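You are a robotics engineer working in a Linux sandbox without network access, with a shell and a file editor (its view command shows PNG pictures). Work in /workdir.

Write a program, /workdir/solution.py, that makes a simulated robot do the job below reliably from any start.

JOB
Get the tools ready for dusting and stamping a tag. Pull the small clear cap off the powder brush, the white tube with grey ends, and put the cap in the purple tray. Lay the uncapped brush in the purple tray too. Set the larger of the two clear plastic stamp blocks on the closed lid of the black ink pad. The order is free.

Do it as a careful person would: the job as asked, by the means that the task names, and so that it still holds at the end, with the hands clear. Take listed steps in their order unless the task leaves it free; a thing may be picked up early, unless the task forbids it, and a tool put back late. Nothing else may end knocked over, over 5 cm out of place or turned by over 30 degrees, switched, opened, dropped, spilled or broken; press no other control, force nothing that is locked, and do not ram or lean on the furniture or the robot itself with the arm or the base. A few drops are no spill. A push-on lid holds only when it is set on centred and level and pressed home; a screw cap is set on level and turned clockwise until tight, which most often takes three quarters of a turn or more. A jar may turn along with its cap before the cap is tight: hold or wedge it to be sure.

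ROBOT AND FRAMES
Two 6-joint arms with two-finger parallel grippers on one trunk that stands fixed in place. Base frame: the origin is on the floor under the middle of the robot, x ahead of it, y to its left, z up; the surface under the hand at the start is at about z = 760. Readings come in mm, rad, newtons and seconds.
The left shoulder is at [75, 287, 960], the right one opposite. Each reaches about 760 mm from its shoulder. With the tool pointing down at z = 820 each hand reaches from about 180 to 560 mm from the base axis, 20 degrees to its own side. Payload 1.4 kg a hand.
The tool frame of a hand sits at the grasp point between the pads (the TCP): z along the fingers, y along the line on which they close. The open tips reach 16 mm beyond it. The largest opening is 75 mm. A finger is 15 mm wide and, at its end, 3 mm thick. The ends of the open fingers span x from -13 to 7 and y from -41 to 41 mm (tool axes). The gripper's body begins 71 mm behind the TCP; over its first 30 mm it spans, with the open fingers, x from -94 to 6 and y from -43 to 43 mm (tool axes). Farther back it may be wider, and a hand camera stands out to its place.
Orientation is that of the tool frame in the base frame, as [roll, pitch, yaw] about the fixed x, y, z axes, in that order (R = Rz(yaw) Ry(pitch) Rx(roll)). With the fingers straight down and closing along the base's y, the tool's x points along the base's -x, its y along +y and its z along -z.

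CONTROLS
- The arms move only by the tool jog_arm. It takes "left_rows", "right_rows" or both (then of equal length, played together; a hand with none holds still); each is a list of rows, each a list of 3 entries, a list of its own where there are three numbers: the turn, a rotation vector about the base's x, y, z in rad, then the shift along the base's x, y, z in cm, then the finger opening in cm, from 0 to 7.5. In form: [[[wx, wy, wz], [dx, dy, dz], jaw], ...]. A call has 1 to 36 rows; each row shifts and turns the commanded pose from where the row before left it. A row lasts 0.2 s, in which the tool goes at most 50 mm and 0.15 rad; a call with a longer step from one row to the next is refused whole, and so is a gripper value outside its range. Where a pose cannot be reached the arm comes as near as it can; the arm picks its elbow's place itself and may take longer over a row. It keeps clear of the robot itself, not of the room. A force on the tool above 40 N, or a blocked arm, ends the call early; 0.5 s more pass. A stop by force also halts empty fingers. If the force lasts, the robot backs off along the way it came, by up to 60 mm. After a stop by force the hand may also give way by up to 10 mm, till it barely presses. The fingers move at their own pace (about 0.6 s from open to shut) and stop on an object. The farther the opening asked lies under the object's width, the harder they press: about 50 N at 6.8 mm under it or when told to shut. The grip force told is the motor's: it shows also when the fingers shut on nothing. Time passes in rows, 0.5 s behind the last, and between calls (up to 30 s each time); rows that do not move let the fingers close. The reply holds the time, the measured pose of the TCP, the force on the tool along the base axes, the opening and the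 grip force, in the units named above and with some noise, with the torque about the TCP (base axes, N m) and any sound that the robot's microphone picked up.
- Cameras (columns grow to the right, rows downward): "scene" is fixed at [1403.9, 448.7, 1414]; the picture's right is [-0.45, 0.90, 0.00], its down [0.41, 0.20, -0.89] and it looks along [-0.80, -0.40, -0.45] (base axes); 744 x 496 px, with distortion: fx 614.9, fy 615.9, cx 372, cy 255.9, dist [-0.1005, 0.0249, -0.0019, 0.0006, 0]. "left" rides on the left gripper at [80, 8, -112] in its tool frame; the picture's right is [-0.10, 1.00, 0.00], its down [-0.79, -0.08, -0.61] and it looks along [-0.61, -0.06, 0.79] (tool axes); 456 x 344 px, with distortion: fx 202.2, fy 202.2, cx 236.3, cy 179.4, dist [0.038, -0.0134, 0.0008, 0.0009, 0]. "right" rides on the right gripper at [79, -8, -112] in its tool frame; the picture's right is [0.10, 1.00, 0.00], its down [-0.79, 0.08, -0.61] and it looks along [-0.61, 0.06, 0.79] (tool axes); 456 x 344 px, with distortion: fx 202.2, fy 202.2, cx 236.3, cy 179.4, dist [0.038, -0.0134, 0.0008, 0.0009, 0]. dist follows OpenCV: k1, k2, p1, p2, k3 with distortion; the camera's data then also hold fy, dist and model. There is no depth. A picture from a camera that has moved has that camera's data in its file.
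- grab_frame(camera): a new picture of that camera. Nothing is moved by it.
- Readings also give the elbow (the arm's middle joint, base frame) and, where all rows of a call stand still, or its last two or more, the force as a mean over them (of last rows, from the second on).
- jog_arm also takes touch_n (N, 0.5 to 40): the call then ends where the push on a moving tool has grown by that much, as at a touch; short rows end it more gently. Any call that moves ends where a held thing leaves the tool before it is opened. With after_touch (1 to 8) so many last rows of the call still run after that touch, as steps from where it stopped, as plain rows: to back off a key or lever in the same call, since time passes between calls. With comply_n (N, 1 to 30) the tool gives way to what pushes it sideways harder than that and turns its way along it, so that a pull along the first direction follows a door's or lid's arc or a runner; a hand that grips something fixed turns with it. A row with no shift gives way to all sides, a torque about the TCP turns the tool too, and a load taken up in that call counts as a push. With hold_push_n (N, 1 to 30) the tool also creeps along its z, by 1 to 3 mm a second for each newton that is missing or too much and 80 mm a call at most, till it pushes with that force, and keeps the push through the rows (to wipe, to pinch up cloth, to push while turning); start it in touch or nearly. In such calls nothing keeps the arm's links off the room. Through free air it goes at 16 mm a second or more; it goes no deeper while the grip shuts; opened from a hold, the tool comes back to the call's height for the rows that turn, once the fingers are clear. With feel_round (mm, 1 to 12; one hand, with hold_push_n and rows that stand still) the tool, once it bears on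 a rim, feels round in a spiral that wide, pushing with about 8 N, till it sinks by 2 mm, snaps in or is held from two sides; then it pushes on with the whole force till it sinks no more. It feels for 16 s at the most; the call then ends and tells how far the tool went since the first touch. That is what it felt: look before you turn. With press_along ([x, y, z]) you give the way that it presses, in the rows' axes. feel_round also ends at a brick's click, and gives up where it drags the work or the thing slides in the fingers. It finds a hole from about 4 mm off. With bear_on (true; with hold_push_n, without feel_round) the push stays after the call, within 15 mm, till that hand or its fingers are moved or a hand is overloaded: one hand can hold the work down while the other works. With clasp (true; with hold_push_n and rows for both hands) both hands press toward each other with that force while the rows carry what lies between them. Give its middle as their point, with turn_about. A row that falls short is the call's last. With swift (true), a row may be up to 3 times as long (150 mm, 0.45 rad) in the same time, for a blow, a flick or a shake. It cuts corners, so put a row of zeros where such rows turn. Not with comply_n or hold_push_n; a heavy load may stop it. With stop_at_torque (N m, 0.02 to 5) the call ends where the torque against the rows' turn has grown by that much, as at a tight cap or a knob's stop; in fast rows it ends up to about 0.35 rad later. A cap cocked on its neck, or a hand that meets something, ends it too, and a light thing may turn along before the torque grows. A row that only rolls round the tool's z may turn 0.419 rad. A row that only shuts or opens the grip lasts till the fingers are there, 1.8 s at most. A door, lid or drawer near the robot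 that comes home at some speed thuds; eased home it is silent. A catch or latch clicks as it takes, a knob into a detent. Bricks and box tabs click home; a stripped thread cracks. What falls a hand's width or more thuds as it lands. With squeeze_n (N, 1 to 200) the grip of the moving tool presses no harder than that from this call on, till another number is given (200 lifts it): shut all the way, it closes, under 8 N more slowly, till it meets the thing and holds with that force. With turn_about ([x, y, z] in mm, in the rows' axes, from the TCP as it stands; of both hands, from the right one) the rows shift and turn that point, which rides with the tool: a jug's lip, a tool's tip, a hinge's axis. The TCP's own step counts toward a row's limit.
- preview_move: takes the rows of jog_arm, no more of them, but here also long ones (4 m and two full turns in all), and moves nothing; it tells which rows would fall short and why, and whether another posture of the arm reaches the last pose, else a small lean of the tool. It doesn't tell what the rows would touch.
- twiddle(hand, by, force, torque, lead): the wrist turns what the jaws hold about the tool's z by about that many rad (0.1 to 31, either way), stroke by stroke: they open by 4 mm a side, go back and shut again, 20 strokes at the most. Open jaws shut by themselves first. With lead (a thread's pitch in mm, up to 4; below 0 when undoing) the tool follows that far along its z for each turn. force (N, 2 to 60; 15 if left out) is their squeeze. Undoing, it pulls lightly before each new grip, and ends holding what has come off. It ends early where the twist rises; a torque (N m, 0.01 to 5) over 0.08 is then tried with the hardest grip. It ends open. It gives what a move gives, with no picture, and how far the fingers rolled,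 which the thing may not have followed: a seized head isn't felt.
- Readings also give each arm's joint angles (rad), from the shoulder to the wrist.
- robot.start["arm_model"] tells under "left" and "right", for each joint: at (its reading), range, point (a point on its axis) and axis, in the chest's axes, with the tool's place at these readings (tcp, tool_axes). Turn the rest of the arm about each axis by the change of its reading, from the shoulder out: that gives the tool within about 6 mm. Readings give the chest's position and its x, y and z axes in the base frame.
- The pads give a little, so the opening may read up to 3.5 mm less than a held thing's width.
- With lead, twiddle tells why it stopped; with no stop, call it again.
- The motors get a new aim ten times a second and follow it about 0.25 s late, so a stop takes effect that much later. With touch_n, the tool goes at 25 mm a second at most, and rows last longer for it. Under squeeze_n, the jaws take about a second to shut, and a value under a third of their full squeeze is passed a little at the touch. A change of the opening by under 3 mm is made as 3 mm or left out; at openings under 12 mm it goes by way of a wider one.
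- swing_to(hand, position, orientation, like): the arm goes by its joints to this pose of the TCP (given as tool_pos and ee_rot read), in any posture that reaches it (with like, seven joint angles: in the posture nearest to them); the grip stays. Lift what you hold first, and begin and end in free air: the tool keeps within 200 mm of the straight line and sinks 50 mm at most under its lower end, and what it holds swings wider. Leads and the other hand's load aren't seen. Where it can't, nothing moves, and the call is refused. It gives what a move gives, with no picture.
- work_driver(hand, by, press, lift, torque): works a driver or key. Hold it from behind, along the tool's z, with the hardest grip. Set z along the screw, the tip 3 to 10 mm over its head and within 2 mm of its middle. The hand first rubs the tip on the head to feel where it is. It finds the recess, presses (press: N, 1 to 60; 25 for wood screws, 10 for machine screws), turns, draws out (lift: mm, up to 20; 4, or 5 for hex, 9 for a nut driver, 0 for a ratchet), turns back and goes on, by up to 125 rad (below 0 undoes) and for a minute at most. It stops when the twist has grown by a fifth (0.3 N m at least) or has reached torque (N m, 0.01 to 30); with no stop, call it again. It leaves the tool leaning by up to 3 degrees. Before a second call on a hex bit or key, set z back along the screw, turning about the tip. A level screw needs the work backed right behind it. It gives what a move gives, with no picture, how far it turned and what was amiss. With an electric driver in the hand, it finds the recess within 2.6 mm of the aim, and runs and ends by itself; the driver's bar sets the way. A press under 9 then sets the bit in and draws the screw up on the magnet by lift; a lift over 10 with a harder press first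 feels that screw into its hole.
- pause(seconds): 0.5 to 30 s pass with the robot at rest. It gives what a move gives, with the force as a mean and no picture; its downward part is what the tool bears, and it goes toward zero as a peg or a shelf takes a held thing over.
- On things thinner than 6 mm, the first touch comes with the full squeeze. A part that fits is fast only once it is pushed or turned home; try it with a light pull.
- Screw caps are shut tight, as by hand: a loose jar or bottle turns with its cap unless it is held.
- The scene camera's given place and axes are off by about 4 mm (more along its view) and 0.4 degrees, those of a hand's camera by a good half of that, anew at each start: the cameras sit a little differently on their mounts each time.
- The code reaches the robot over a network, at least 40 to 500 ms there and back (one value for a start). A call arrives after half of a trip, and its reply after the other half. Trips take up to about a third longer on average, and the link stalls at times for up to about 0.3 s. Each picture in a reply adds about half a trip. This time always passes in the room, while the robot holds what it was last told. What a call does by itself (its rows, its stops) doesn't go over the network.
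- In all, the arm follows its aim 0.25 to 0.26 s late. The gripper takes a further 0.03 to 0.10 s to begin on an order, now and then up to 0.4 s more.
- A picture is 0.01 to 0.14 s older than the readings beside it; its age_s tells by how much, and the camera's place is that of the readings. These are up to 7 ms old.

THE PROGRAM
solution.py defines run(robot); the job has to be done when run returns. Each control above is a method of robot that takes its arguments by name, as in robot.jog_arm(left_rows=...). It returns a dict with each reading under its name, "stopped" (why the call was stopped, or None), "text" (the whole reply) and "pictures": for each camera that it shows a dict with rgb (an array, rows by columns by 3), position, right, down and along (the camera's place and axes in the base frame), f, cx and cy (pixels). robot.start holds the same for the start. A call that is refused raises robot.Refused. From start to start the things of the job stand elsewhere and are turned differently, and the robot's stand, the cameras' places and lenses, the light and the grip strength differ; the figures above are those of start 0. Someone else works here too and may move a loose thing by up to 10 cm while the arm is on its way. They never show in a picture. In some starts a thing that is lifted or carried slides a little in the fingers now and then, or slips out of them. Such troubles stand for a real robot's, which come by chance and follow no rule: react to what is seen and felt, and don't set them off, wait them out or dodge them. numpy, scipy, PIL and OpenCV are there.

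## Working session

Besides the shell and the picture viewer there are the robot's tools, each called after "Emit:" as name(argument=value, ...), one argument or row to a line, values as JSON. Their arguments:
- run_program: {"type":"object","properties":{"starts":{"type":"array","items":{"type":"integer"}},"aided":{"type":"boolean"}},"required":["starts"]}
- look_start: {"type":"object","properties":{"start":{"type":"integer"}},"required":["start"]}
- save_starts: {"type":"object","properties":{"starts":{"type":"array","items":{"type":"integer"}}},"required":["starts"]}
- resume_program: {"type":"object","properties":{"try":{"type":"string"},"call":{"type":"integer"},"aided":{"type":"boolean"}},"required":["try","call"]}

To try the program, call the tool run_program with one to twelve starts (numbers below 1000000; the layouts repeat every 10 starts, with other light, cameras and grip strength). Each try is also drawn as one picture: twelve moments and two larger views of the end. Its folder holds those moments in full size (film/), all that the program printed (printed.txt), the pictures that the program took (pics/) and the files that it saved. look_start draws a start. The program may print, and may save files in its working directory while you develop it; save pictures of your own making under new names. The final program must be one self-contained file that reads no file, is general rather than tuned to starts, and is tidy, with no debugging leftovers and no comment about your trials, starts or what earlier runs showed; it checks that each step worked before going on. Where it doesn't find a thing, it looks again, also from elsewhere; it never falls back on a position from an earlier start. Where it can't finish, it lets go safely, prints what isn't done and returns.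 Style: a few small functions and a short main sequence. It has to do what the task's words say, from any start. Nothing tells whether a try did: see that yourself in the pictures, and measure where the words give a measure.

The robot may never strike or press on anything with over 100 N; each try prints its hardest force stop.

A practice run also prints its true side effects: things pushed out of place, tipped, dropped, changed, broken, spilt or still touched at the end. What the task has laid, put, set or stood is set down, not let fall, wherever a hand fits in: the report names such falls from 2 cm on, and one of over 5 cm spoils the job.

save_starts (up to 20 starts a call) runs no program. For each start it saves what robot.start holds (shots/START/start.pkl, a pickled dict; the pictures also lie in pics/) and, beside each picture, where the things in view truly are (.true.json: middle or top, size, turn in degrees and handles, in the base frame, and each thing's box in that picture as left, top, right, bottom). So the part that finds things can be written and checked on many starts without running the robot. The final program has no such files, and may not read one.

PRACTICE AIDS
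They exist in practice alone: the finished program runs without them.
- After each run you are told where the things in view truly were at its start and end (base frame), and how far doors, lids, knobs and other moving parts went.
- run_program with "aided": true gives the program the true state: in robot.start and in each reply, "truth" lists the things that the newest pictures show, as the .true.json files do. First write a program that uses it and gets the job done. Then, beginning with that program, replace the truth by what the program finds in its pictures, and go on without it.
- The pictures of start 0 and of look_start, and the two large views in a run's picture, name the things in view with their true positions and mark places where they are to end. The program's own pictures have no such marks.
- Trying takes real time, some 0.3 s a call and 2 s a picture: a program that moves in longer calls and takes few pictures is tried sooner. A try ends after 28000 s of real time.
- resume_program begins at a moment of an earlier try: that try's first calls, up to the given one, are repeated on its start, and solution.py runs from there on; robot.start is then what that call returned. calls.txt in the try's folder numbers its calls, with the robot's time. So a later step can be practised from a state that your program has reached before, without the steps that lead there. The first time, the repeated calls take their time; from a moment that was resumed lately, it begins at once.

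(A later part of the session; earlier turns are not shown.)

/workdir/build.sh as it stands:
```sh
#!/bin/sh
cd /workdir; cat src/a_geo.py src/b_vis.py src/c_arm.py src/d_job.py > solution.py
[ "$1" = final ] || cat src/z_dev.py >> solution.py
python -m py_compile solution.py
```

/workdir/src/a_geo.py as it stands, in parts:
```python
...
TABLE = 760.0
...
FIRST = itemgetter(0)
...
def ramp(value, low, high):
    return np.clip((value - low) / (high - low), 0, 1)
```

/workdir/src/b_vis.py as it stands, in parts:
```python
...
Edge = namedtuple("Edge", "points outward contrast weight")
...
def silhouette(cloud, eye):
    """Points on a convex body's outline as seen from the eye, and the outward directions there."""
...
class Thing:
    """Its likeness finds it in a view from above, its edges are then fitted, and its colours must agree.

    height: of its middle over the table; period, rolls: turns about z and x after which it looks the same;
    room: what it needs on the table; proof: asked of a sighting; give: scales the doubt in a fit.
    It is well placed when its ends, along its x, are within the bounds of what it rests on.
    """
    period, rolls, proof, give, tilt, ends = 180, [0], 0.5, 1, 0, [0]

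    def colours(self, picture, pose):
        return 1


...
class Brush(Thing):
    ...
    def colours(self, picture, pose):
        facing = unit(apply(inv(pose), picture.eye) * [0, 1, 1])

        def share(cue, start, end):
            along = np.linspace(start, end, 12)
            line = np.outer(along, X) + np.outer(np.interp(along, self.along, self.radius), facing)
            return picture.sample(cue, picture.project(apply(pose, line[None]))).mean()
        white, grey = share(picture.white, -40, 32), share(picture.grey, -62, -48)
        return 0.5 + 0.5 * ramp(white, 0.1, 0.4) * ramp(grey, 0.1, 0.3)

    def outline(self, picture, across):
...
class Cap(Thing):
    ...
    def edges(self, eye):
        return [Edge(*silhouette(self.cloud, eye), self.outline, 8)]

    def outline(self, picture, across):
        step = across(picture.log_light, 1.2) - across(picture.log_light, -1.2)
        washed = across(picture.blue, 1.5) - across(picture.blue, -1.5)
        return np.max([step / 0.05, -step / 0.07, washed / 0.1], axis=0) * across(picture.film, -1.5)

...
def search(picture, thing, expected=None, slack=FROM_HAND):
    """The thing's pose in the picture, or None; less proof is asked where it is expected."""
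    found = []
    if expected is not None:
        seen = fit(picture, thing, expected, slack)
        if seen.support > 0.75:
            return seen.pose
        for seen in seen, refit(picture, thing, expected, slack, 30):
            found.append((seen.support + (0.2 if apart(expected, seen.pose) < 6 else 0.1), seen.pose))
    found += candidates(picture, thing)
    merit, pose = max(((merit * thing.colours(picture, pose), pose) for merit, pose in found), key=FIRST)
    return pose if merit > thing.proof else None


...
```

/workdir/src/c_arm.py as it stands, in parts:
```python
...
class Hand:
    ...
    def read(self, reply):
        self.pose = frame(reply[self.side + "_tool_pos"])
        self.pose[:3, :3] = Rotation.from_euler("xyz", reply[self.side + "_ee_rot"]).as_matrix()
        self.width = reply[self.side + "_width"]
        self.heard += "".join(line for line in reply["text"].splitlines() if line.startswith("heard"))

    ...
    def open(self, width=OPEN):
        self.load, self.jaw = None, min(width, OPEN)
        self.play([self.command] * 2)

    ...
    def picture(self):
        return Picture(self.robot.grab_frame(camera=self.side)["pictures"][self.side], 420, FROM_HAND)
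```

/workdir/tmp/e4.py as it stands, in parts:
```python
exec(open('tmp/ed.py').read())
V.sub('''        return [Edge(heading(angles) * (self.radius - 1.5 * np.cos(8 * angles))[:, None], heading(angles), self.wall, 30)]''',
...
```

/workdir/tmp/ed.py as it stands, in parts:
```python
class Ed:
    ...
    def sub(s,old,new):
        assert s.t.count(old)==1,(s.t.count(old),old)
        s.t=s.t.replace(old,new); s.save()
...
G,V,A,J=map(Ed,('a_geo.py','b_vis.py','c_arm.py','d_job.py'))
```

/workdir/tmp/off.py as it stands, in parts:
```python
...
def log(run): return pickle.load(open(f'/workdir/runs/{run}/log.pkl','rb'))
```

```bash
cd /workdir && cat src/c_arm.py; cat src/z_dev.py
```

```text
# ---------------------------------------------------------------- moving

DOWN = frame(turn=np.pi * X)
FRICTION = np.array([0.18, 0.65, 0.38, 0.25, 0.18, 0.3]) * DEG
OPEN = 75.0


def raised(pose, height):
    """A tool pose higher up, and drawn back along its lean."""
    return nudged(pose, height * (Z - 0.5 * pose[:3, 2] * [1, 1, 0]))


class Hand:
    """One arm with its gripper and camera."""

    def __init__(self, robot, side):
        self.robot, self.side = robot, side
        self.sign = 1 if side == "left" else -1
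        self.shoulder = np.array([60, 300 * self.sign, 960.0])
        self.home = frame((270, 380 * self.sign, 950), np.pi * Z) @ DOWN
        self.jaw, self.heard = OPEN, ""
        self.load, self.held, self.barred = None, None, []
        self.read(robot.start)
        self.command = self.pose

    def read(self, reply):
        self.pose = frame(reply[self.side + "_tool_pos"])
        self.pose[:3, :3] = Rotation.from_euler("xyz", reply[self.side + "_ee_rot"]).as_matrix()
        self.width = reply[self.side + "_width"]
        self.heard += "".join(line for line in reply["text"].splitlines() if line.startswith("heard"))

    def joints(self, pose):
        """Joint angles for a tool pose, and the distance from shoulder to wrist that it asks for."""
        x, _, z, place = pose[:3].T
        wrist = place - 166.3 * z - 44 * x - self.shoulder
        out, side = heading(bearing(wrist)), heading(bearing(wrist) + np.pi / 2)
        pitch = np.arctan2(-z[2], z @ out)
        far, high = wrist @ out - 20 - 74 * np.cos(pitch), wrist[2] + 74 * np.sin(pitch)
        span = np.hypot(far, high)
        corner = lambda a, b: np.arccos(np.clip((a * a + span * span - b * b) / (2 * a * span), -1, 1))
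        upper = np.arctan2(high, far) + corner(264, 252.2)
        fore = np.arctan2(high, far) - corner(252.2, 264) - 0.2402
        level = -np.sin(pitch) * out - np.cos(pitch) * Z
        roll = np.arctan2(x @ np.cross(z, level), x @ level)
        angles = bearing(wrist), np.pi / 2 - upper, upper - fore, pitch + fore, np.arcsin(z @ side), roll
        return np.array(angles), span

    def pose_at(self, q):
        """The tool pose for these joint angles."""
        return frame(self.shoulder, q[0] * Z) @ frame(20 * X, q[1] * Y) @ frame(264 * Z, (q[2] - np.pi / 2) * Y) \
            @ frame((245, 0, 60), q[3] * Y) @ frame(74 * X, q[4] * Z) @ frame(turn=q[5] * X) \
            @ frame((166.3, 0, -44), np.pi / 2 * Y)

    def strain(self, pose):
        """How near a pose comes to the arm's limits: 0 is easy, 1 is the end of the range."""
        q, span = self.joints(pose)
        return max(ramp(span, 470, 514), ramp(span, 200, 140), ramp(abs(q[3]), 1.25, 1.53),
                   ramp(abs(q[4]), 1.1, 1.5), ramp(abs(q[5]), 1.6, 2.05))

    def refuse(self, pose):
        """Give up a pose that the arm cannot take, and remember it."""
        self.barred.append(pose)
        raise Setback(f"the {self.side} hand cannot reach there")

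    def play(self, poses, **options):
        """Send tool poses, a row each."""
        rows = []
        for shift, turn in map(difference, [self.command] + poses, poses):
            count = int(max(norm(shift) / 45, norm(turn) / 0.14)) + 1
            rows += [[(turn / count).tolist(), (shift / count / 10).tolist(), self.jaw / 10]] * count
        for first in range(0, len(rows), 36):
            reply = self.robot.jog_arm(**{self.side + "_rows": rows[first:first + 36]}, **options)
            self.read(reply)
            if reply["stopped"]:
                self.command = self.pose
                raise Setback(f"the {self.side} hand {reply['stopped']}")
            if "out of reach" in reply["text"]:
                self.command = self.pose
                self.refuse(poses[-1])
        self.command = poses[-1]

    def follow(self, path):
        """Follow tool poses, leading each joint by its friction."""
        now = self.joints(self.pose)[0]
        lead = self.joints(self.command)[0] - now
        poses = []
        for pose in path:
            q = self.joints(pose)[0]
            way = np.clip((q - now) / (0.1 * DEG), -1, 1)
            lead = way * np.clip(np.sign(way) * lead, FRICTION, 4 * FRICTION)
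            poses.append(self.pose_at(q + lead))
            now = q
        self.play(poses)

    def move(self, goal, step=20.0, within=None):
        """Go straight to a pose, in steps of some mm; with a tolerance, correct by the readings."""
        for _ in range(4 if within else 1):
            shift, turn = difference(self.pose, goal)
            count = int(max(norm(shift) / step, norm(turn) / 0.08)) + 1
            self.follow([nudged(self.pose, shift * s, turn * s) for s in np.arange(1, count + 1) / count])
            if within and apart(self.pose, goal) < within:
                break

    def travel(self, goal):
        """Go to a far pose by the joints, without sagging on the way."""
        if self.strain(goal) >= 1:
            self.refuse(goal)
        start, end = self.joints(self.pose)[0], self.joints(goal)[0]
        count = int(max(apart(self.pose, goal) / 25, norm(end - start) / 0.08)) + 2
        shares = np.arange(1, count + 1) / count
        path = [self.pose_at(start + (end - start) * s) for s in shares]
        for pose, share in zip(path, shares):
            pose[2, 3] = max(pose[2, 3], self.pose[2, 3] + (goal[2, 3] - self.pose[2, 3]) * share)
        self.follow(path)

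    def touch_down(self, goal, doubt):
        """Sink to a pose and on past it, by the doubt at most, until the readings stop following."""
        self.move(nudged(goal, doubt * Z), step=8)
        for height in np.arange(doubt - 3, -doubt - 1, -3):
            before = self.pose[2, 3]
            self.move(nudged(goal, height * Z))
            if before - self.pose[2, 3] < 1.2 and self.pose[2, 3] - goal[2, 3] > height + 2.5:
                return

    def ease_off(self):
        """Stop pressing down; a hand that leans makes room for its lower finger."""
        self.play([nudged(self.pose, (3 + 10 * abs(self.pose[2, 1])) * Z)])

    def grip(self, thing, pose):
        """Shut on a thing that lies at this pose, and check by the opening that it is held."""
        self.load, self.held, self.jaw = thing, inv(self.pose) @ pose, 0.0
        self.play([self.command] * 3, squeeze_n=thing.squeeze)
        if not self.holds():
            raise Setback(f"the {self.side} hand missed the {thing.name}")

    def holds(self):
        """Whether the opening still fits the load."""
        self.read(self.robot.pause(seconds=0.5))
        return self.load.widths[0] < self.width < self.load.widths[1]

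    def open(self, width=OPEN):
        self.load, self.jaw = None, min(width, OPEN)
        self.play([self.command] * 2)

    def withdraw(self):
        """Rise clear of the table, if the hand is down there."""
        if self.pose[2, 3] < TABLE + 70:
            self.move(nudged(self.pose, 35 * Z), step=10, within=8)
            self.move(raised(self.pose, 30))

    def park(self):
        self.withdraw()
        if not self.load:
            self.jaw = OPEN
        if apart(self.pose, self.home) > 30:
            self.travel(self.home)

    def picture(self):
        return Picture(self.robot.grab_frame(camera=self.side)["pictures"][self.side], 420, FROM_HAND)


# ---- dev logging
import pickle, time, traceback
_lw, _sap = lies_well, stamp_at_pad
def lies_well(bench, hand, thing, ground):
    r = _lw(bench, hand, thing, ground); note("LIES", thing.name, r, apply(inv(bench.places[ground]) @ bench.places[thing], np.outer(thing.ends, X)).round().tolist()); return r
def stamp_at_pad(picture, pad):
    r = _sap(picture, pad); sup = [f[3] for f in picture.entry["fits"] if f[2] is r] or [0]
    picture.entry["result"].append(("Stamp", pad, r, sup[0])); note("atpad", None if r is None else apply(inv(pad), r[:3, 3]).round(), "%.2f" % sup[0]); return r
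LOG, NOTES = [], []
_init, _fit, _run, _search, _refit = Picture.__init__, fit, run, search, refit
def where(): return "/".join(f.name for f in traceback.extract_stack()[:-2] if f.name not in ("picture", "<module>", "run", "_run_code", "<lambda>", "attempt", "_run_module_as_main", "run_path", "_run_module_code", "play", "follow", "call"))
def note(*a): NOTES.append(f"[{LAST.get('n', 0)} t{LAST.get('clock', 0):.0f} p{len(LOG) - 1}] " + " ".join(map(str, a)))
def _pinit(self, data, *a):
    _init(self, data, *a); self.entry = dict(data=data, fits=[], result=[], tag=where(), truth=LAST.get("truth"), cam=LAST.get("cam"), hands=dict(POSES), call=LAST.get("n")); LOG.append(self.entry)
Picture.__init__ = _pinit
LAST, POSES = {}, {}
def fit(picture, thing, guess, *a, **k):
    s = _fit(picture, thing, guess, *a, **k); picture.entry["fits"].append((type(thing).__name__, guess, s.pose, s.support)); return s
def search(picture, thing, expected=None, slack=FROM_HAND):
    r = _search(picture, thing, expected, slack)
    sup = [f[3] for f in picture.entry["fits"] if f[2] is r]
    picture.entry["result"].append((type(thing).__name__, expected, r, sup[0] if sup else 0))
    note("search", picture.entry["cam"], thing.name, None if r is None else r[:3, 3].round(0), "%.2f" % (sup[0] if sup else 0), "" if r is None or expected is None else difference(expected, r)[0].round(1))
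    return r
def refit(picture, thing, guess, slack, spread):
    s = _refit(picture, thing, guess, slack, spread)
    if slack in (IN_HAND, IN_AIR):
        picture.entry["result"].append((type(thing).__name__, guess, s.pose, s.support))
        note("refit", picture.entry["cam"], thing.name, "%.2f" % s.support, difference(guess, s.pose)[0].round(1), "%.0f deg" % np.degrees(np.arccos(min(1, guess[:3, 0] @ s.pose[:3, 0]))))
    return s
_td, _grip, _sb = Hand.touch_down, Hand.grip, Setback.__init__
def _td2(self, goal, doubt):
    LAST["zs"] = []; _td(self, goal, doubt); note("touch", self.side, [(round(z[self.side][0] - goal[2, 3], 1), z[self.side][1]) for z in LAST.pop("zs")], "lag %.1f strain %.2f" % (self.pose[2, 3] - self.command[2, 3], self.strain(self.pose)), difference(goal, self.pose)[0].round(1))
def _grip2(self, thing, pose):
    note("pregrip", self.side, "lag", difference(self.command, self.pose)[0].round(1), "strain %.2f" % self.strain(self.pose), "pitch/roll", np.degrees(np.arcsin(self.pose[2, :2])).round(), "in tool", (inv(self.pose) @ pose)[:3, 3].round(1))
    try: _grip(self, thing, pose)
    finally: note("grip", self.side, thing.name, self.width)
def _sb2(self, *a): _sb(self, *a); note("SETBACK", *a, where())
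TRACE, _pl = [], Hand.play
def _pl2(self, poses, **k):
    try: _pl(self, poses, **k)
    finally: TRACE.append(f"{LAST.get('n')} {self.side} rows {len(poses)} cmd {self.command[:3, 3].round(1)} at {self.pose[:3, 3].round(1)} lead {np.degrees(self.joints(self.command)[0] - self.joints(self.pose)[0]).round(1)} F {LAST['reply'][self.side + '_contact_force']} w {self.width} {where()[-40:]}")
Hand.play = _pl2
Hand.touch_down, Hand.grip, Setback.__init__ = _td2, _grip2, _sb2
class Spy:
    def __init__(self, robot): self.r = robot; self.Refused = robot.Refused; self.start = robot.start
    def __getattr__(self, name):
        def call(**k):
            r = getattr(self.r, name)(**k)
            LAST["n"] = LAST.get("n", 0) + 1
            LAST["reply"] = r
            if "clock" in r: LAST["clock"] = r["clock"]
            if name == "grab_frame": LAST.update(truth=r.get("truth"), cam=k["camera"])
            for h in ("left", "right"):
                if h + "_tool_pos" in r: POSES[h] = (r[h + "_tool_pos"], r[h + "_ee_rot"], r[h + "_width"])
            if "zs" in LAST: LAST["zs"].append({h: (r[h + "_tool_pos"][2], r[h + "_contact_force"][2]) for h in POSES})
            if r["stopped"]: note("STOP", name, r["stopped"][:200], where(), POSES)
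            if "out of reach" in r["text"]: note("STOP short", [l for l in r["text"].split("\n") if "out of reach" in l], where())
            extra = [l for l in r["text"].split("\n") if "heard" in l or "sound" in l]
            if extra: note("SOUND", extra)
            return r
        return call
def run(robot):
    np.set_printoptions(precision=2, suppress=True, linewidth=160, legacy="1.25")
    try: _run(Spy(robot))
    finally:
        pickle.dump(LOG, open("log.pkl", "wb")); open("trace.txt", "w").write("\n".join(TRACE) + "\n"); open("notes.txt", "w").write("\n".join(NOTES) + "\n")
```

```bash
cd /workdir && ls runs | tail -15 && ls runs/027_start67 && grep -n "tray" runs/027_start67/notes.txt; echo; grep -n "tray" runs/027_start69/notes.txt; echo; grep -n "brush" runs/027_start64/notes.txt
```

```text
026_start49
026_start51
026_start52
026_start55
026_start57
027_start60
027_start61
027_start62
027_start63
027_start64
027_start65
027_start66
027_start67
027_start68
027_start69
calls.txt
film
film.png
log.pkl
notes.txt
pics
printed.txt
solution.py
trace.txt
4:[3 t8 p0] search scene tray [653.  89. 774.] 0.92 
45:[100 t159 p22] search left tray [656.  92. 773.] 0.68 [ 3.6  3.2 -0.6]
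46:[102 t164 p23] search left tray [658.  92. 771.] 0.70 [ 2.  -0.2 -2.2]
47:[104 t167 p24] search left tray [659.  88. 771.] 0.60 [ 0.7 -4.  -0. ]
49:[116 t178 p25] search left tray [661.  95. 773.] 0.69 [ 2.2  7.2 -1.4]
60:[160 t241 p31] search left tray [665.  97. 733.] 0.44 [  3.5   2.6 -40.6]
61:[162 t244 p32] search left tray [655.  87. 776.] 0.47 [ -9.2 -10.4  42.9]
62:[167 t249 p33] search left tray [656.  86. 773.] 0.48 [ 0.9 -0.8 -3.6]
64:[181 t262 p34] search left tray [655.  91. 772.] 0.62 [-1.   5.1 -1.8]

4:[3 t6 p0] search scene tray [620. 130. 774.] 0.88 
31:[77 t136 p16] search left tray [663. 116. 750.] 0.70 [ 42.3 -13.6 -23.9]
32:[79 t143 p17] search left tray [627. 130. 771.] 0.76 [-35.6  14.2  21. ]
33:[82 t146 p18] search left tray [633. 132. 770.] 0.78 [ 6.1  2.1 -1.4]
35:[93 t159 p19] search left tray [626. 131. 772.] 0.89 [-6.7 -2.  -2.1]
46:[135 t230 p25] search left tray [625. 131. 771.] 0.64 [-1.   0.2 -3. ]
47:[139 t235 p26] search left tray [630. 132. 772.] 0.69 [4.6 0.8 0.7]
49:[149 t248 p27] search left tray [623. 127. 772.] 0.74 [-6.5 -4.2 -1.5]

3:[3 t8 p0] search scene brush None 0.00 
20:[41 t67 p10] search scene brush None 0.00 
21:[43 t72 p11] search right brush None 0.00 
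22:[45 t77 p12] search right brush None 0.00 
23:[47 t82 p13] search right brush None 0.00 
24:[49 t89 p14] search right brush None 0.00 
25:[51 t94 p15] search right brush [605.   9. 746.] 0.62 
26:[54 t104 p16] search right brush [542. -53. 782.] 0.79 [-62.6 -62.6   5.6]
27:[56 t110 p17] search right brush [547. -53. 779.] 0.98 [ 5.3  0.7 -2.9]
28:[58 t111 p18] search right brush [545. -54. 779.] 0.97 [-2.5 -1.3  0. ]
29:[60 t113 p19] search right brush [542. -52. 780.] 0.88 [-2.9  1.6  1.4]
31:[67 t123 p19] grip right brush 30.3
32:[70 t126 p20] refit right brush 0.79 [-1.2 -2.6  0.1] 1 deg
33:[75 t140 p21] refit right brush 0.75 [ 0.9  1.  -3.7] 3 deg
34:[77 t147 p22] refit left brush 0.91 [ -1.5 -10.4  10.2] 5 deg
35:[79 t150 p23] refit left brush 0.89 [ 0.7 -0.6 -0.4] 0 deg
36:[82 t153 p24] refit left brush 0.87 [ 1.8 -0.3  0.4] 0 deg
37:[84 t154 p25] refit left brush 0.81 [-0.9 -0.3 -0.1] 1 deg
47:[116 t207 p29] refit right brush 0.72 [-0.5 -0.3  1.4] 0 deg
49:[136 t246 p30] search left brush None 0.00 
50:[136 t246 p30] SETBACK the brush is not where it was stow_brush/place/fetch/pick/approach/see/miss
51:[138 t254 p31] search scene brush None 0.00 
52:[140 t262 p32] search left brush None 0.00 
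53:[142 t267 p33] search left brush [380.  15. 781.] 0.80 
54:[145 t273 p34] search left brush [376.  14. 777.] 0.77 [-4.2 -1.6  1.5]
55:[147 t275 p35] search left brush [376.  14. 777.] 0.62 [-0.2  0.5 -0.6]
56:[149 t279 p36] search left brush [376.  15. 776.] 0.62 [ 0.2  1.3 -0.5]
58:[154 t289 p36] grip left brush 30.3
59:[157 t292 p37] refit left brush 0.54 [2.2 5.3 5.1] 4 deg
64:[175 t317 p40] search left brush [694. 213. 785.] 0.91 [ 14.4 -12.8   8.7]
65:[175 t317 p40] LIES brush True [[-58.0, -32.0, 2.0], [52.0, -33.0, 2.0]]
```

```bash
cd /workdir && cat tmp/show.py | head -60; python tmp/show.py 027_start67 "[31,32,33,34]" 2 m0; python tmp/show.py 027_start64 "[15,30,32,33]" 2 m1;  python tmp/show.py 027_start69 "[16,17]" 2 m2
```

```text
"""python tmp/show.py RUN first last [cols] [out] : pictures of a run with the last fit of each thing drawn"""
import sys, pickle, os; sys.path.insert(0,'/workdir/tmp')
exec(open('/workdir/src/a_geo.py').read()+open('/workdir/src/b_vis.py').read())
from mont import mont
L=pickle.load(open(f'/workdir/runs/{sys.argv[1]}/log.pkl','rb'))
idx=eval(sys.argv[2]) if len(sys.argv)>2 else range(len(L))
cols=int(sys.argv[3]) if len(sys.argv)>3 else 4
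sc=float(sys.argv[5]) if len(sys.argv)>5 else 1
ims=[]
for i in idx:
    e=L[i]; p=Picture(e['data']); im=cv2.cvtColor(e['data']['rgb'],cv2.COLOR_RGB2BGR)
    k=sc*456/im.shape[1] if len(idx)>1 else sc
    im=cv2.resize(im,None,fx=k,fy=k,interpolation=cv2.INTER_CUBIC)
    best={}
    for n,g,pose,s in e.get('result',e['fits']):
        if pose is not None: best[n]=(pose,s)
    txt=f"{i} {e['cam']} {e['tag'][-28:]}"
    for j,(n,(pose,s)) in enumerate(best.items()):
        th=globals()[n]()
        pts=np.concatenate([e_.points for e_ in th.edges(apply(inv(pose),p.eye))])
        for u in p.project(apply(pose,pts)): cv2.circle(im,(int(round((u[0]+.5)*k-.5)),int(round((u[1]+.5)*k-.5))),0,(0,0,255),-1)
        cv2.putText(im,f"{n} {s:.2f}",(3,28+14*j),0,0.45,(0,0,255),1)
    cv2.putText(im,txt,(3,12),0,0.45,(255,0,0),1)
    ims.append(im)
out=sys.argv[4] if len(sys.argv)>4 else 'm0'
cv2.imwrite(f'/workdir/tmp/{out}.png',mont(ims,cols)); print(len(L))
35
41
28
```

View /workdir/tmp/m0.png

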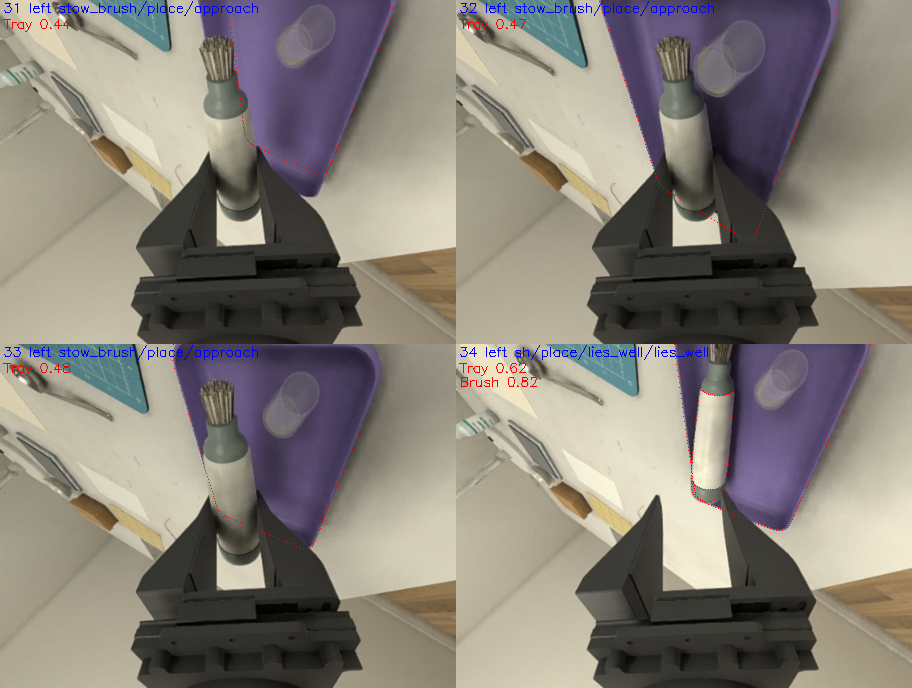

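View /workdir/tmp/m1.png

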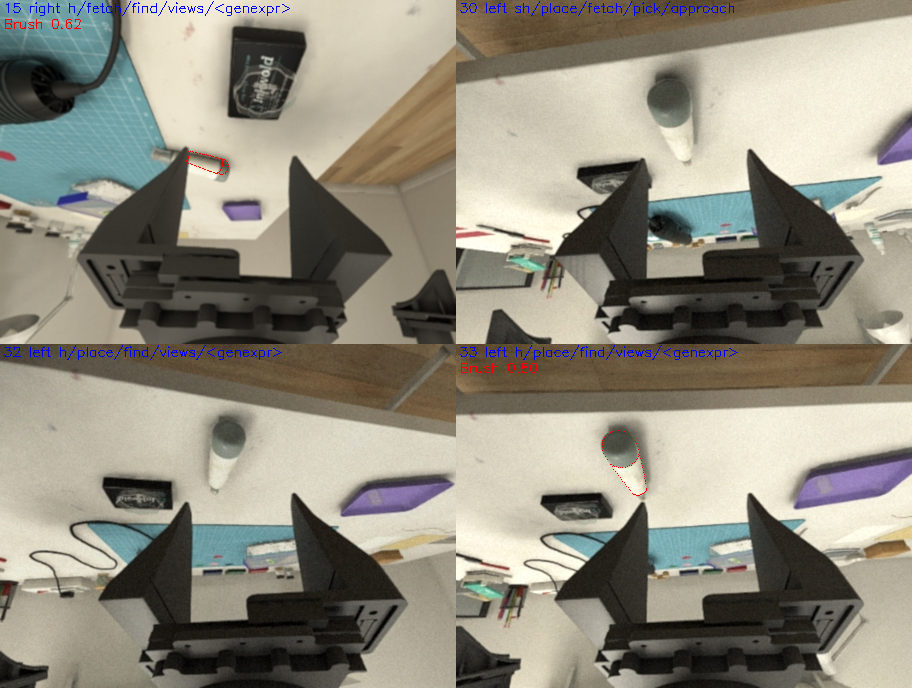

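View /workdir/tmp/m2.png

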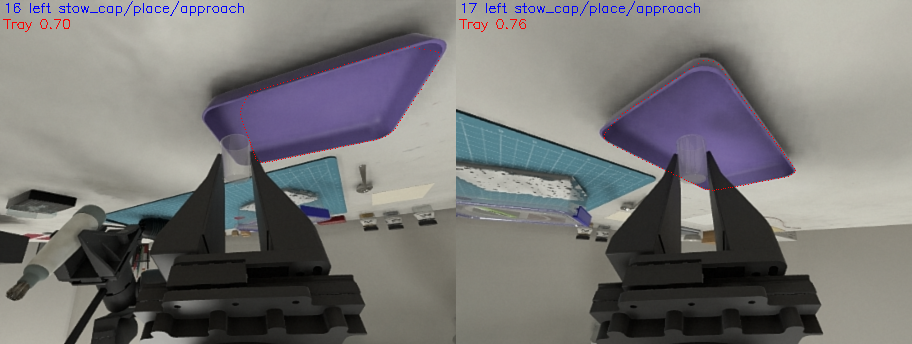

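```bash
cd /workdir && cat tmp/redo.py; cat > tmp/zs.py <<'E'
import sys, pickle, glob, numpy as np
H=dict(Tray=14,Pad=8.5,Stamp=6.5,Brush=16,Cap=11)
out={k:[] for k in H}
for d in sorted(glob.glob('/workdir/runs/02[2-9]_*')):
    try: L=pickle.load(open(d+'/log.pkl','rb'))
    except Exception: continue
    for i,e in enumerate(L):
        if e['cam']=='scene': continue
        if 'check_grip' in e['tag'] or 'pull_cap' in e['tag']: continue
        for n,g,p,s in e['result']:
            if p is not None and n in H: out[n].append((p[2,3]-760-H[n],s,d[-11:],i,e['tag'][-30:], g is None))
for n,v in out.items():
    z=np.array([a[0] for a in v]); print(n,len(v),np.percentile(z,[0,1,5,25,50,75,95,99,100]).round(1))
    for a in v:
        if (abs(a[0])>14 and n!='Stamp') or (n=='Stamp' and not -14<a[0]<30): print('   %.1f %.2f'%a[:2],*a[2:])
for r,i in (('027_start67',31),('027_start69',16),('027_start64',30),('027_start64',32)):
    e=pickle.load(open(f'/workdir/runs/{r}/log.pkl','rb'))[i]
    print(r,i)
    for n,g,p,s in e['fits']: print('  ',n,g[:3,3].round(),p[:3,3].round(),round(s,2))
E
OMP_NUM_THREADS=1 python tmp/zs.py
```

```text
"""python tmp/redo.py THING from_run : redo the logged expected searches and show what changed"""
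exec(open('/workdir/tmp/off.py').read())
import glob
from multiprocessing import Pool
TH=globals()[sys.argv[1]]; D=[]
for d in sorted(glob.glob('/workdir/runs/0*_start*')):
    r=d.split('/')[-1]
    if r<sys.argv[2] or not os.path.exists(d+'/log.pkl'): continue
    prev=None
    for i,e in enumerate(log(r)):
        for n,exp,res,s in e['result']:
            if n==type(TH).__name__ and exp is not None and e['cam']!='scene' and not any(k in e['tag'] for k in('check_grip','pull_cap')) and s<0.75 and not (TH is STAMP and any(q[0]=='Pad' for q in e['result'])):
                D.append((f'{r[1:3]}_{r[9:]}.{i}',e['data'],exp,res,s,SEEN_BEFORE if prev==(i-1,e['tag']) else FROM_HAND))
            if n==type(TH).__name__: prev=(i,e['tag'])
def one(k):
    n,data,exp,res,s,slack=D[k]; p=Picture(data,480,FROM_HAND); r=search(p,TH,exp,slack)
    return r,(0 if r is None else fit(p,TH,r,(1,1,1,.3,.3,.3)).support)
if __name__=='__main__':
    with Pool(2) as P: R_=P.map(one,range(len(D)))
    ims=[]
    for (n,data,exp,res,s,slack),(r,s2) in zip(D,R_):
        if (r is None)!=(res is None) or (r is not None and norm(r[:3,3]-res[:3,3])>6):
            ims.append(draw(Picture(data),[(TH,exp if res is None else res)]+([] if r is None else [(TH,r)]),1,None,f'{n} {s:.2f}>{s2:.2f}'))
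            print(n,'exp',exp[:3,3].round(),'old',None if res is None else res[:3,3].round(),'new',None if r is None else r[:3,3].round(),'%.2f %.2f'%(s,s2))
    print(len(D),'sup old',np.percentile([d[4] for d in D],[5,10,25,50]),'new',np.percentile([r[1] for r in R_],[5,10,25,50]))
    if ims: cv2.imwrite('/workdir/tmp/m0.png',mont(ims[:16],4))
Tray 193 [-40.6 -14.8  -9.3  -4.3  -1.    2.5   5.4   7.4   9. ]
   -40.6 0.44 027_start67 31 stow_brush/place/approach False
   -23.9 0.70 027_start69 16 stow_cap/place/approach False
Pad 204 [-33.2 -12.1  -8.9  -3.7  -1.8   0.7   8.4  12.9  13.5]
   -33.2 0.45 023_start34 12 tamp/place/fetch/pick/approach False
Stamp 251 [-11.3  -8.6  -3.5   0.1   2.7  11.2  18.7  21.8  26.9]
Brush 318 [-29.6 -11.7  -8.7  -4.4  -1.7   1.9   8.8  13.4  19.3]
   19.3 0.87 022_start41 44 rush/place/lies_well/lies_well False
   18.0 0.44 022_start44 19 ffer_brush/fetch/pick/approach False
   16.8 0.45 022_start44 20 ffer_brush/fetch/pick/approach False
   -29.6 0.62 027_start64 15 ush/fetch/find/views/<genexpr> True
Cap 139 [-80.2 -76.5 -53.1  -7.2  -0.1   0.5  12.4  31.1  32.8]
   14.1 0.78 022_start41 31 _cap/place/lies_well/lies_well False
   -35.1 0.56 022_start43 25 _cap/place/fetch/pick/approach False
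   -53.0 0.78 022_start43 26 _cap/place/fetch/pick/approach False
   -73.4 0.82 022_start43 27 _cap/place/fetch/pick/approach False
   -23.4 0.58 022_start43 28 _cap/place/fetch/pick/approach False
   -21.2 0.50 022_start43 29 _cap/place/fetch/pick/approach False
   -28.3 0.49 022_start43 31 _cap/place/fetch/pick/approach False
   -54.4 0.75 022_start43 32 _cap/place/fetch/pick/approach False
   -56.2 0.68 022_start43 33 _cap/place/fetch/pick/approach False
   -78.4 0.86 022_start43 34 _cap/place/fetch/pick/approach False
   -44.9 0.59 022_start43 38 _cap/place/fetch/pick/approach False
   -54.5 0.79 022_start43 39 _cap/place/fetch/pick/approach False
   -57.1 0.71 022_start43 40 _cap/place/fetch/pick/approach False
   -80.2 0.81 022_start43 41 _cap/place/fetch/pick/approach False
   -17.2 0.73 023_start23 55 _cap/place/lies_well/lies_well False
   15.0 0.85 023_start44 33 _cap/place/lies_well/lies_well False
   -34.9 0.74 024_start23 34 _cap/place/lies_well/lies_well False
   -17.2 0.74 024_start46 19 _cap/place/fetch/pick/approach False
   -33.0 0.66 024_start46 20 _cap/place/fetch/pick/approach False
   -15.2 0.66 024_start46 21 _cap/place/fetch/pick/approach False
   -17.0 0.71 024_start48 24 _cap/place/lies_well/lies_well False
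   -15.6 0.83 024_start48 27 _cap/place/fetch/pick/approach False
   31.3 0.40 024_start49 32 _cap/place/fetch/pick/approach False
   32.8 0.40 024_start49 36 _cap/place/fetch/pick/approach False
   30.8 0.43 024_start49 40 _cap/place/fetch/pick/approach False
   -14.4 0.60 026_start48 30 _cap/place/lies_well/lies_well False
   -14.9 0.52 026_start48 31 _cap/place/fetch/pick/approach False
   15.9 0.47 026_start48 32 _cap/place/fetch/pick/approach False
   -35.8 0.40 026_start48 38 _cap/place/fetch/pick/approach False
027_start67 31
   Tray [661.  95. 774.] [657.  90. 772.] 0.41
   Tray [668. 107. 736.] [665.  97. 733.] 0.44
   Tray [665. 100. 765.] [658.  91. 770.] 0.42
   Tray [666. 104. 749.] [668. 112. 747.] 0.4
   Tray [661.  99. 778.] [660.  94. 770.] 0.41
   Tray [658.  95. 791.] [654.  85. 782.] 0.36
   Tray [645.  90. 774.] [657.  89. 772.] 0.42
   Tray [637.  85. 774.] [616.  84. 775.] 0.2
   Tray [653.  95. 774.] [657.  90. 771.] 0.42
   Tray [628. 100. 774.] [619. 105. 776.] 0.22
   Tray [620.  93. 774.] [617. 103. 777.] 0.2
   Tray [635. 107. 774.] [620. 106. 775.] 0.22
   Tray [665.  92. 774.] [657.  89. 772.] 0.42
   Tray [656.  88. 774.] [657.  89. 772.] 0.42
   Tray [674.  97. 774.] [658.  90. 771.] 0.42
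   Tray [655. 110. 774.] [649. 118. 760.] 0.22
   Tray [647. 104. 774.] [639. 102. 769.] 0.2
   Tray [663. 116. 774.] [667. 106. 773.] 0.04
027_start69 16
   Tray [620. 130. 774.] [626. 131. 772.] 0.63
   Tray [642. 120. 763.] [632. 123. 770.] 0.64
   Tray [656. 118. 754.] [663. 116. 750.] 0.7
   Tray [626. 132. 772.] [626. 131. 772.] 0.63
   Tray [635. 127. 765.] [626. 131. 772.] 0.62
   Tray [625. 122. 770.] [632. 123. 770.] 0.64
   Tray [635. 135. 774.] [626. 131. 772.] 0.62
   Tray [628. 142. 774.] [626. 132. 772.] 0.6
   Tray [642. 128. 774.] [626. 131. 772.] 0.63
   Tray [615. 142. 774.] [626. 131. 772.] 0.63
   Tray [609. 150. 774.] [626. 132. 772.] 0.61
   Tray [621. 135. 774.] [626. 132. 772.] 0.59
   Tray [625. 118. 774.] [621. 129. 772.] 0.17
   Tray [619. 126. 774.] [615. 127. 771.] 0.14
   Tray [631. 109. 774.] [631. 113. 769.] 0.13
   Tray [640. 155. 774.] [625. 132. 772.] 0.55
   Tray [632. 162. 774.] [625. 133. 772.] 0.55
   Tray [648. 148. 774.] [626. 132. 772.] 0.56
027_start64 30
   Brush [370.  41. 776.] [361.  34. 789.] 0.36
   Brush [358.  36. 791.] [361.  31. 787.] 0.45
   Brush [355.  42. 798.] [360.  31. 787.] 0.5
   Brush [364.  29. 786.] [372.  17. 777.] 0.59
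   Brush [359.  35. 793.] [360.  32. 788.] 0.5
   Brush [356.  44. 798.] [360.  32. 788.] 0.5
   Brush [285.  28. 776.] [279.  39. 791.] 0.18
   Brush [283.  37. 776.] [285.  21. 755.] 0.23
   Brush [287.  18. 776.] [285.  35. 791.] 0.18
   Brush [350. -18. 776.] [339.   1. 787.] 0.27
   Brush [346.  -9. 776.] [338.   4. 788.] 0.28
   Brush [354. -26. 776.] [340.  -0. 785.] 0.35
   Brush [518.  -8. 776.] [517. -14. 769.] 0.24
   Brush [509.  -2. 776.] [513. -11. 771.] 0.22
   Brush [526. -13. 776.] [518. -14. 769.] 0.24
   Brush [ 430. -118.  776.] [ 435. -120.  769.] 0.23
   Brush [ 425. -109.  776.] [ 433. -117.  771.] 0.23
   Brush [ 435. -126.  776.] [ 436. -121.  770.] 0.25
027_start64 32
   Brush [358. 108. 776.] [349. 112. 784.] 0.18
   Brush [348. 109. 776.] [356. 110. 769.] 0.22
   Brush [367. 106. 776.] [352. 107. 790.] 0.2
   Brush [382.   8. 776.] [377.  13. 777.] 0.8
   Brush [374.  13. 776.] [377.  12. 777.] 0.79
   Brush [391.   2. 776.] [378.  12. 777.] 0.79
   Brush [280.  22. 776.] [277.  20. 784.] 0.18
   Brush [274.  30. 776.] [272.  28. 776.] 0.2
   Brush [286.  15. 776.] [284.  16. 773.] 0.17
   Brush [462. -92. 776.] [452. -84. 775.] 0.18
   Brush [455. -86. 776.] [448. -81. 777.] 0.17
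   Brush [470. -99. 776.] [451. -86. 775.] 0.2
```

```bash
cd /workdir && cp -r src src_v6 && cat tmp/ed.py && python - <<'E'
exec(open('tmp/ed.py').read())
V.sub('''    merit, pose = max(((merit * thing.colours(picture, pose), pose) for merit, pose in found), key=FIRST)
''','''    afloat = lambda pose: ramp(pose[2, 3] - TABLE - thing.height, -thing.sinking, -10)
    merit, pose = max(((merit * afloat(pose) * thing.colours(picture, pose), pose) for merit, pose in found), key=FIRST)
''')
V.sub('''period, rolls, proof, give, tilt, ends = 180, [0], 0.5, 1, 0, [0]''','''period, rolls, proof, give, tilt, ends = 180, [0], 0.5, 1, 0, [0]
    sinking = 60''')
E
./build.sh; export OMP_NUM_THREADS=1; head -20 tmp/off.py; time python tmp/redo.py TRAY 022; cp tmp/m0.png tmp/m1.png; time python tmp/redo.py CAP 023
```

```text
class Ed:
    def __init__(s,f): s.f='/workdir/src/'+f; s.t=open(s.f).read()
    def sub(s,old,new):
        assert s.t.count(old)==1,(s.t.count(old),old)
        s.t=s.t.replace(old,new); s.save()
    def cut(s,a,b,new):
        i=s.t.index(a); j=s.t.index(b,i); s.t=s.t[:i]+new+s.t[j:]; s.save()
    def save(s): open(s.f,'w').write(s.t)
G,V,A,J=map(Ed,('a_geo.py','b_vis.py','c_arm.py','d_job.py'))
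import sys, pickle, os; sys.path.insert(0,'/workdir/tmp')
exec(open('/workdir/src/a_geo.py').read()+open('/workdir/src/b_vis.py').read()+open('/workdir/src/c_arm.py').read()+open('/workdir/src/d_job.py').read())
np.set_printoptions(precision=2, suppress=True, linewidth=160)
class R: start=pickle.load(open('/workdir/shots/0/start.pkl','rb'))
left,right=Hand(R,'left'),Hand(R,'right')
from mont import mont
def draw(p,items,k=1,crop=None,txt=''):
    im=cv2.cvtColor(p.data['rgb'],cv2.COLOR_RGB2BGR)
    if crop is None: x0=y0=0
    else:
        x0,y0=[int(max(0,min(c-crop/2,m-crop))) for c,m in zip(p.project(items[0][1][:3,3]),im.shape[1::-1])]; im=im[y0:y0+crop,x0:x0+crop]
    im=cv2.resize(im,None,fx=k,fy=k,interpolation=cv2.INTER_CUBIC)
    for (th,pose),col in zip(items,[(0,0,255),(0,200,0),(255,0,0),(0,200,255)]):
        pts=np.concatenate([e_.points for e_ in th.edges(apply(inv(pose),p.eye))])
        for u in p.project(apply(pose,pts)): cv2.circle(im,(int(round((u[0]-x0+.5)*k-.5)),int(round((u[1]-y0+.5)*k-.5))),int(k>2),col,-1)
    cv2.putText(im,txt,(3,12),0,0.45,(0,0,255),1)
    return im
def log(run): return pickle.load(open(f'/workdir/runs/{run}/log.pkl','rb'))
23_34.38 exp [643. 240. 774.] old [671. 224. 777.] new [660. 229. 779.] 0.75 0.64
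23_34.39 exp [671. 224. 777.] old [665. 221. 776.] new [658. 225. 777.] 0.74 0.68
23_44.32 exp [670. 221. 776.] old [672. 223. 777.] new [663. 227. 778.] 0.71 0.67
24_47.19 exp [673.  83. 773.] old [680.  78. 774.] new [664.  87. 776.] 0.60 0.60
24_47.33 exp [664. 113. 772.] old [664. 108. 772.] new [660. 100. 773.] 0.37 0.49
24_47.39 exp [656.  96. 774.] old [676.  89. 772.] new [661.  94. 777.] 0.69 0.57
24_47.44 exp [676.  89. 774.] old [669. 123. 760.] new [662. 109. 764.] 0.52 0.56
24_48.29 exp [529. 167. 774.] old None new [588. 247. 793.] 0.00 0.62
27_67.31 exp [661.  95. 774.] old [665.  97. 733.] new [657.  90. 772.] 0.44 0.42
27_69.16 exp [620. 130. 774.] old [663. 116. 750.] new [626. 131. 772.] 0.70 0.63
103 sup old [0.44 0.46 0.56 0.63] new [0.45 0.49 0.6  0.67]
23_23.55 exp [545. 142. 771.] old [558. 140. 754.] new [540. 144. 771.] 0.73 0.34
24_23.34 exp [621. 163. 771.] old [644. 166. 736.] new [605. 169. 771.] 0.74 0.49
24_46.19 exp [584. 101. 774.] old [599.  80. 754.] new [585.  97. 774.] 0.74 0.64
24_46.20 exp [599.  80. 771.] old [611.  84. 738.] new [585.  96. 771.] 0.66 0.70
24_48.24 exp [501. 192. 771.] old [516. 193. 754.] new [497. 194. 771.] 0.71 0.37
26_48.30 exp [516.  61. 771.] old [535.  51. 757.] new [518.  59. 771.] 0.60 0.38
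26_48.31 exp [519.  53. 771.] old [508.  32. 756.] new [512.  48. 771.] 0.52 0.46
26_48.32 exp [510.  49. 771.] old [508.  53. 787.] new [511.  47. 776.] 0.47 0.62
26_48.38 exp [506.  54. 771.] old [508.  46. 735.] new None 0.40 0.00
26_52.29 exp [505.  -5. 771.] old [517. -13. 759.] new [503.   1. 771.] 0.67 0.57
58 sup old [0.4  0.41 0.46 0.58] new [0.36 0.38 0.44 0.55]
real	0m57.050s
user	1m51.304s
sys	0m1.089s

real	0m28.323s
user	0m50.845s
sys	0m0.520s
```

```bash
cd /workdir && cp src_v6/b_vis.py src/b_vis.py && python - <<'E'
exec(open('tmp/ed.py').read())
V.sub('''    def colours(self, picture, pose):
        return 1
''','''    def credit(self, picture, pose):
        """From 0 to 1, how far a fit is believed: less if it is sunk into the table."""
        return ramp(pose[2, 3] - TABLE - self.height, -60, -10)
''')
V.sub('''    def colours(self, picture, pose):
        facing''','''    def credit(self, picture, pose):
        facing''')
V.sub('''        return 0.5 + 0.5 * ramp(white, 0.1, 0.4) * ramp(grey, 0.1, 0.3)
''','''        return super().credit(picture, pose) * (0.5 + 0.5 * ramp(white, 0.1, 0.4) * ramp(grey, 0.1, 0.3))
''')
V.sub('''        return [Edge(*silhouette(self.cloud, eye), self.outline, 8)]

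''','''        return [Edge(*silhouette(self.cloud, eye), self.outline, 8)]

    def credit(self, picture, pose):
        return 1

''')
V.sub('thing.colours(','thing.credit(')
V.sub('''Its likeness finds it in a view from above, its edges are then fitted, and its colours must agree.''','''Its likeness finds it in a view from above, and its edges are then fitted to the picture.''')
E
./build.sh; export OMP_NUM_THREADS=1; python tmp/redo.py BRUSH 026;  python tmp/redo.py PAD 026; python tmp/redo.py STAMP 026
```

```text
20 sup old [0.31 0.41 0.48 0.62] new [0.3  0.38 0.48 0.62]
6 sup old [0.66 0.67 0.7  0.71] new [0.66 0.67 0.7  0.71]
9 sup old [0.   0.   0.59 0.64] new [0.   0.   0.54 0.61]
```

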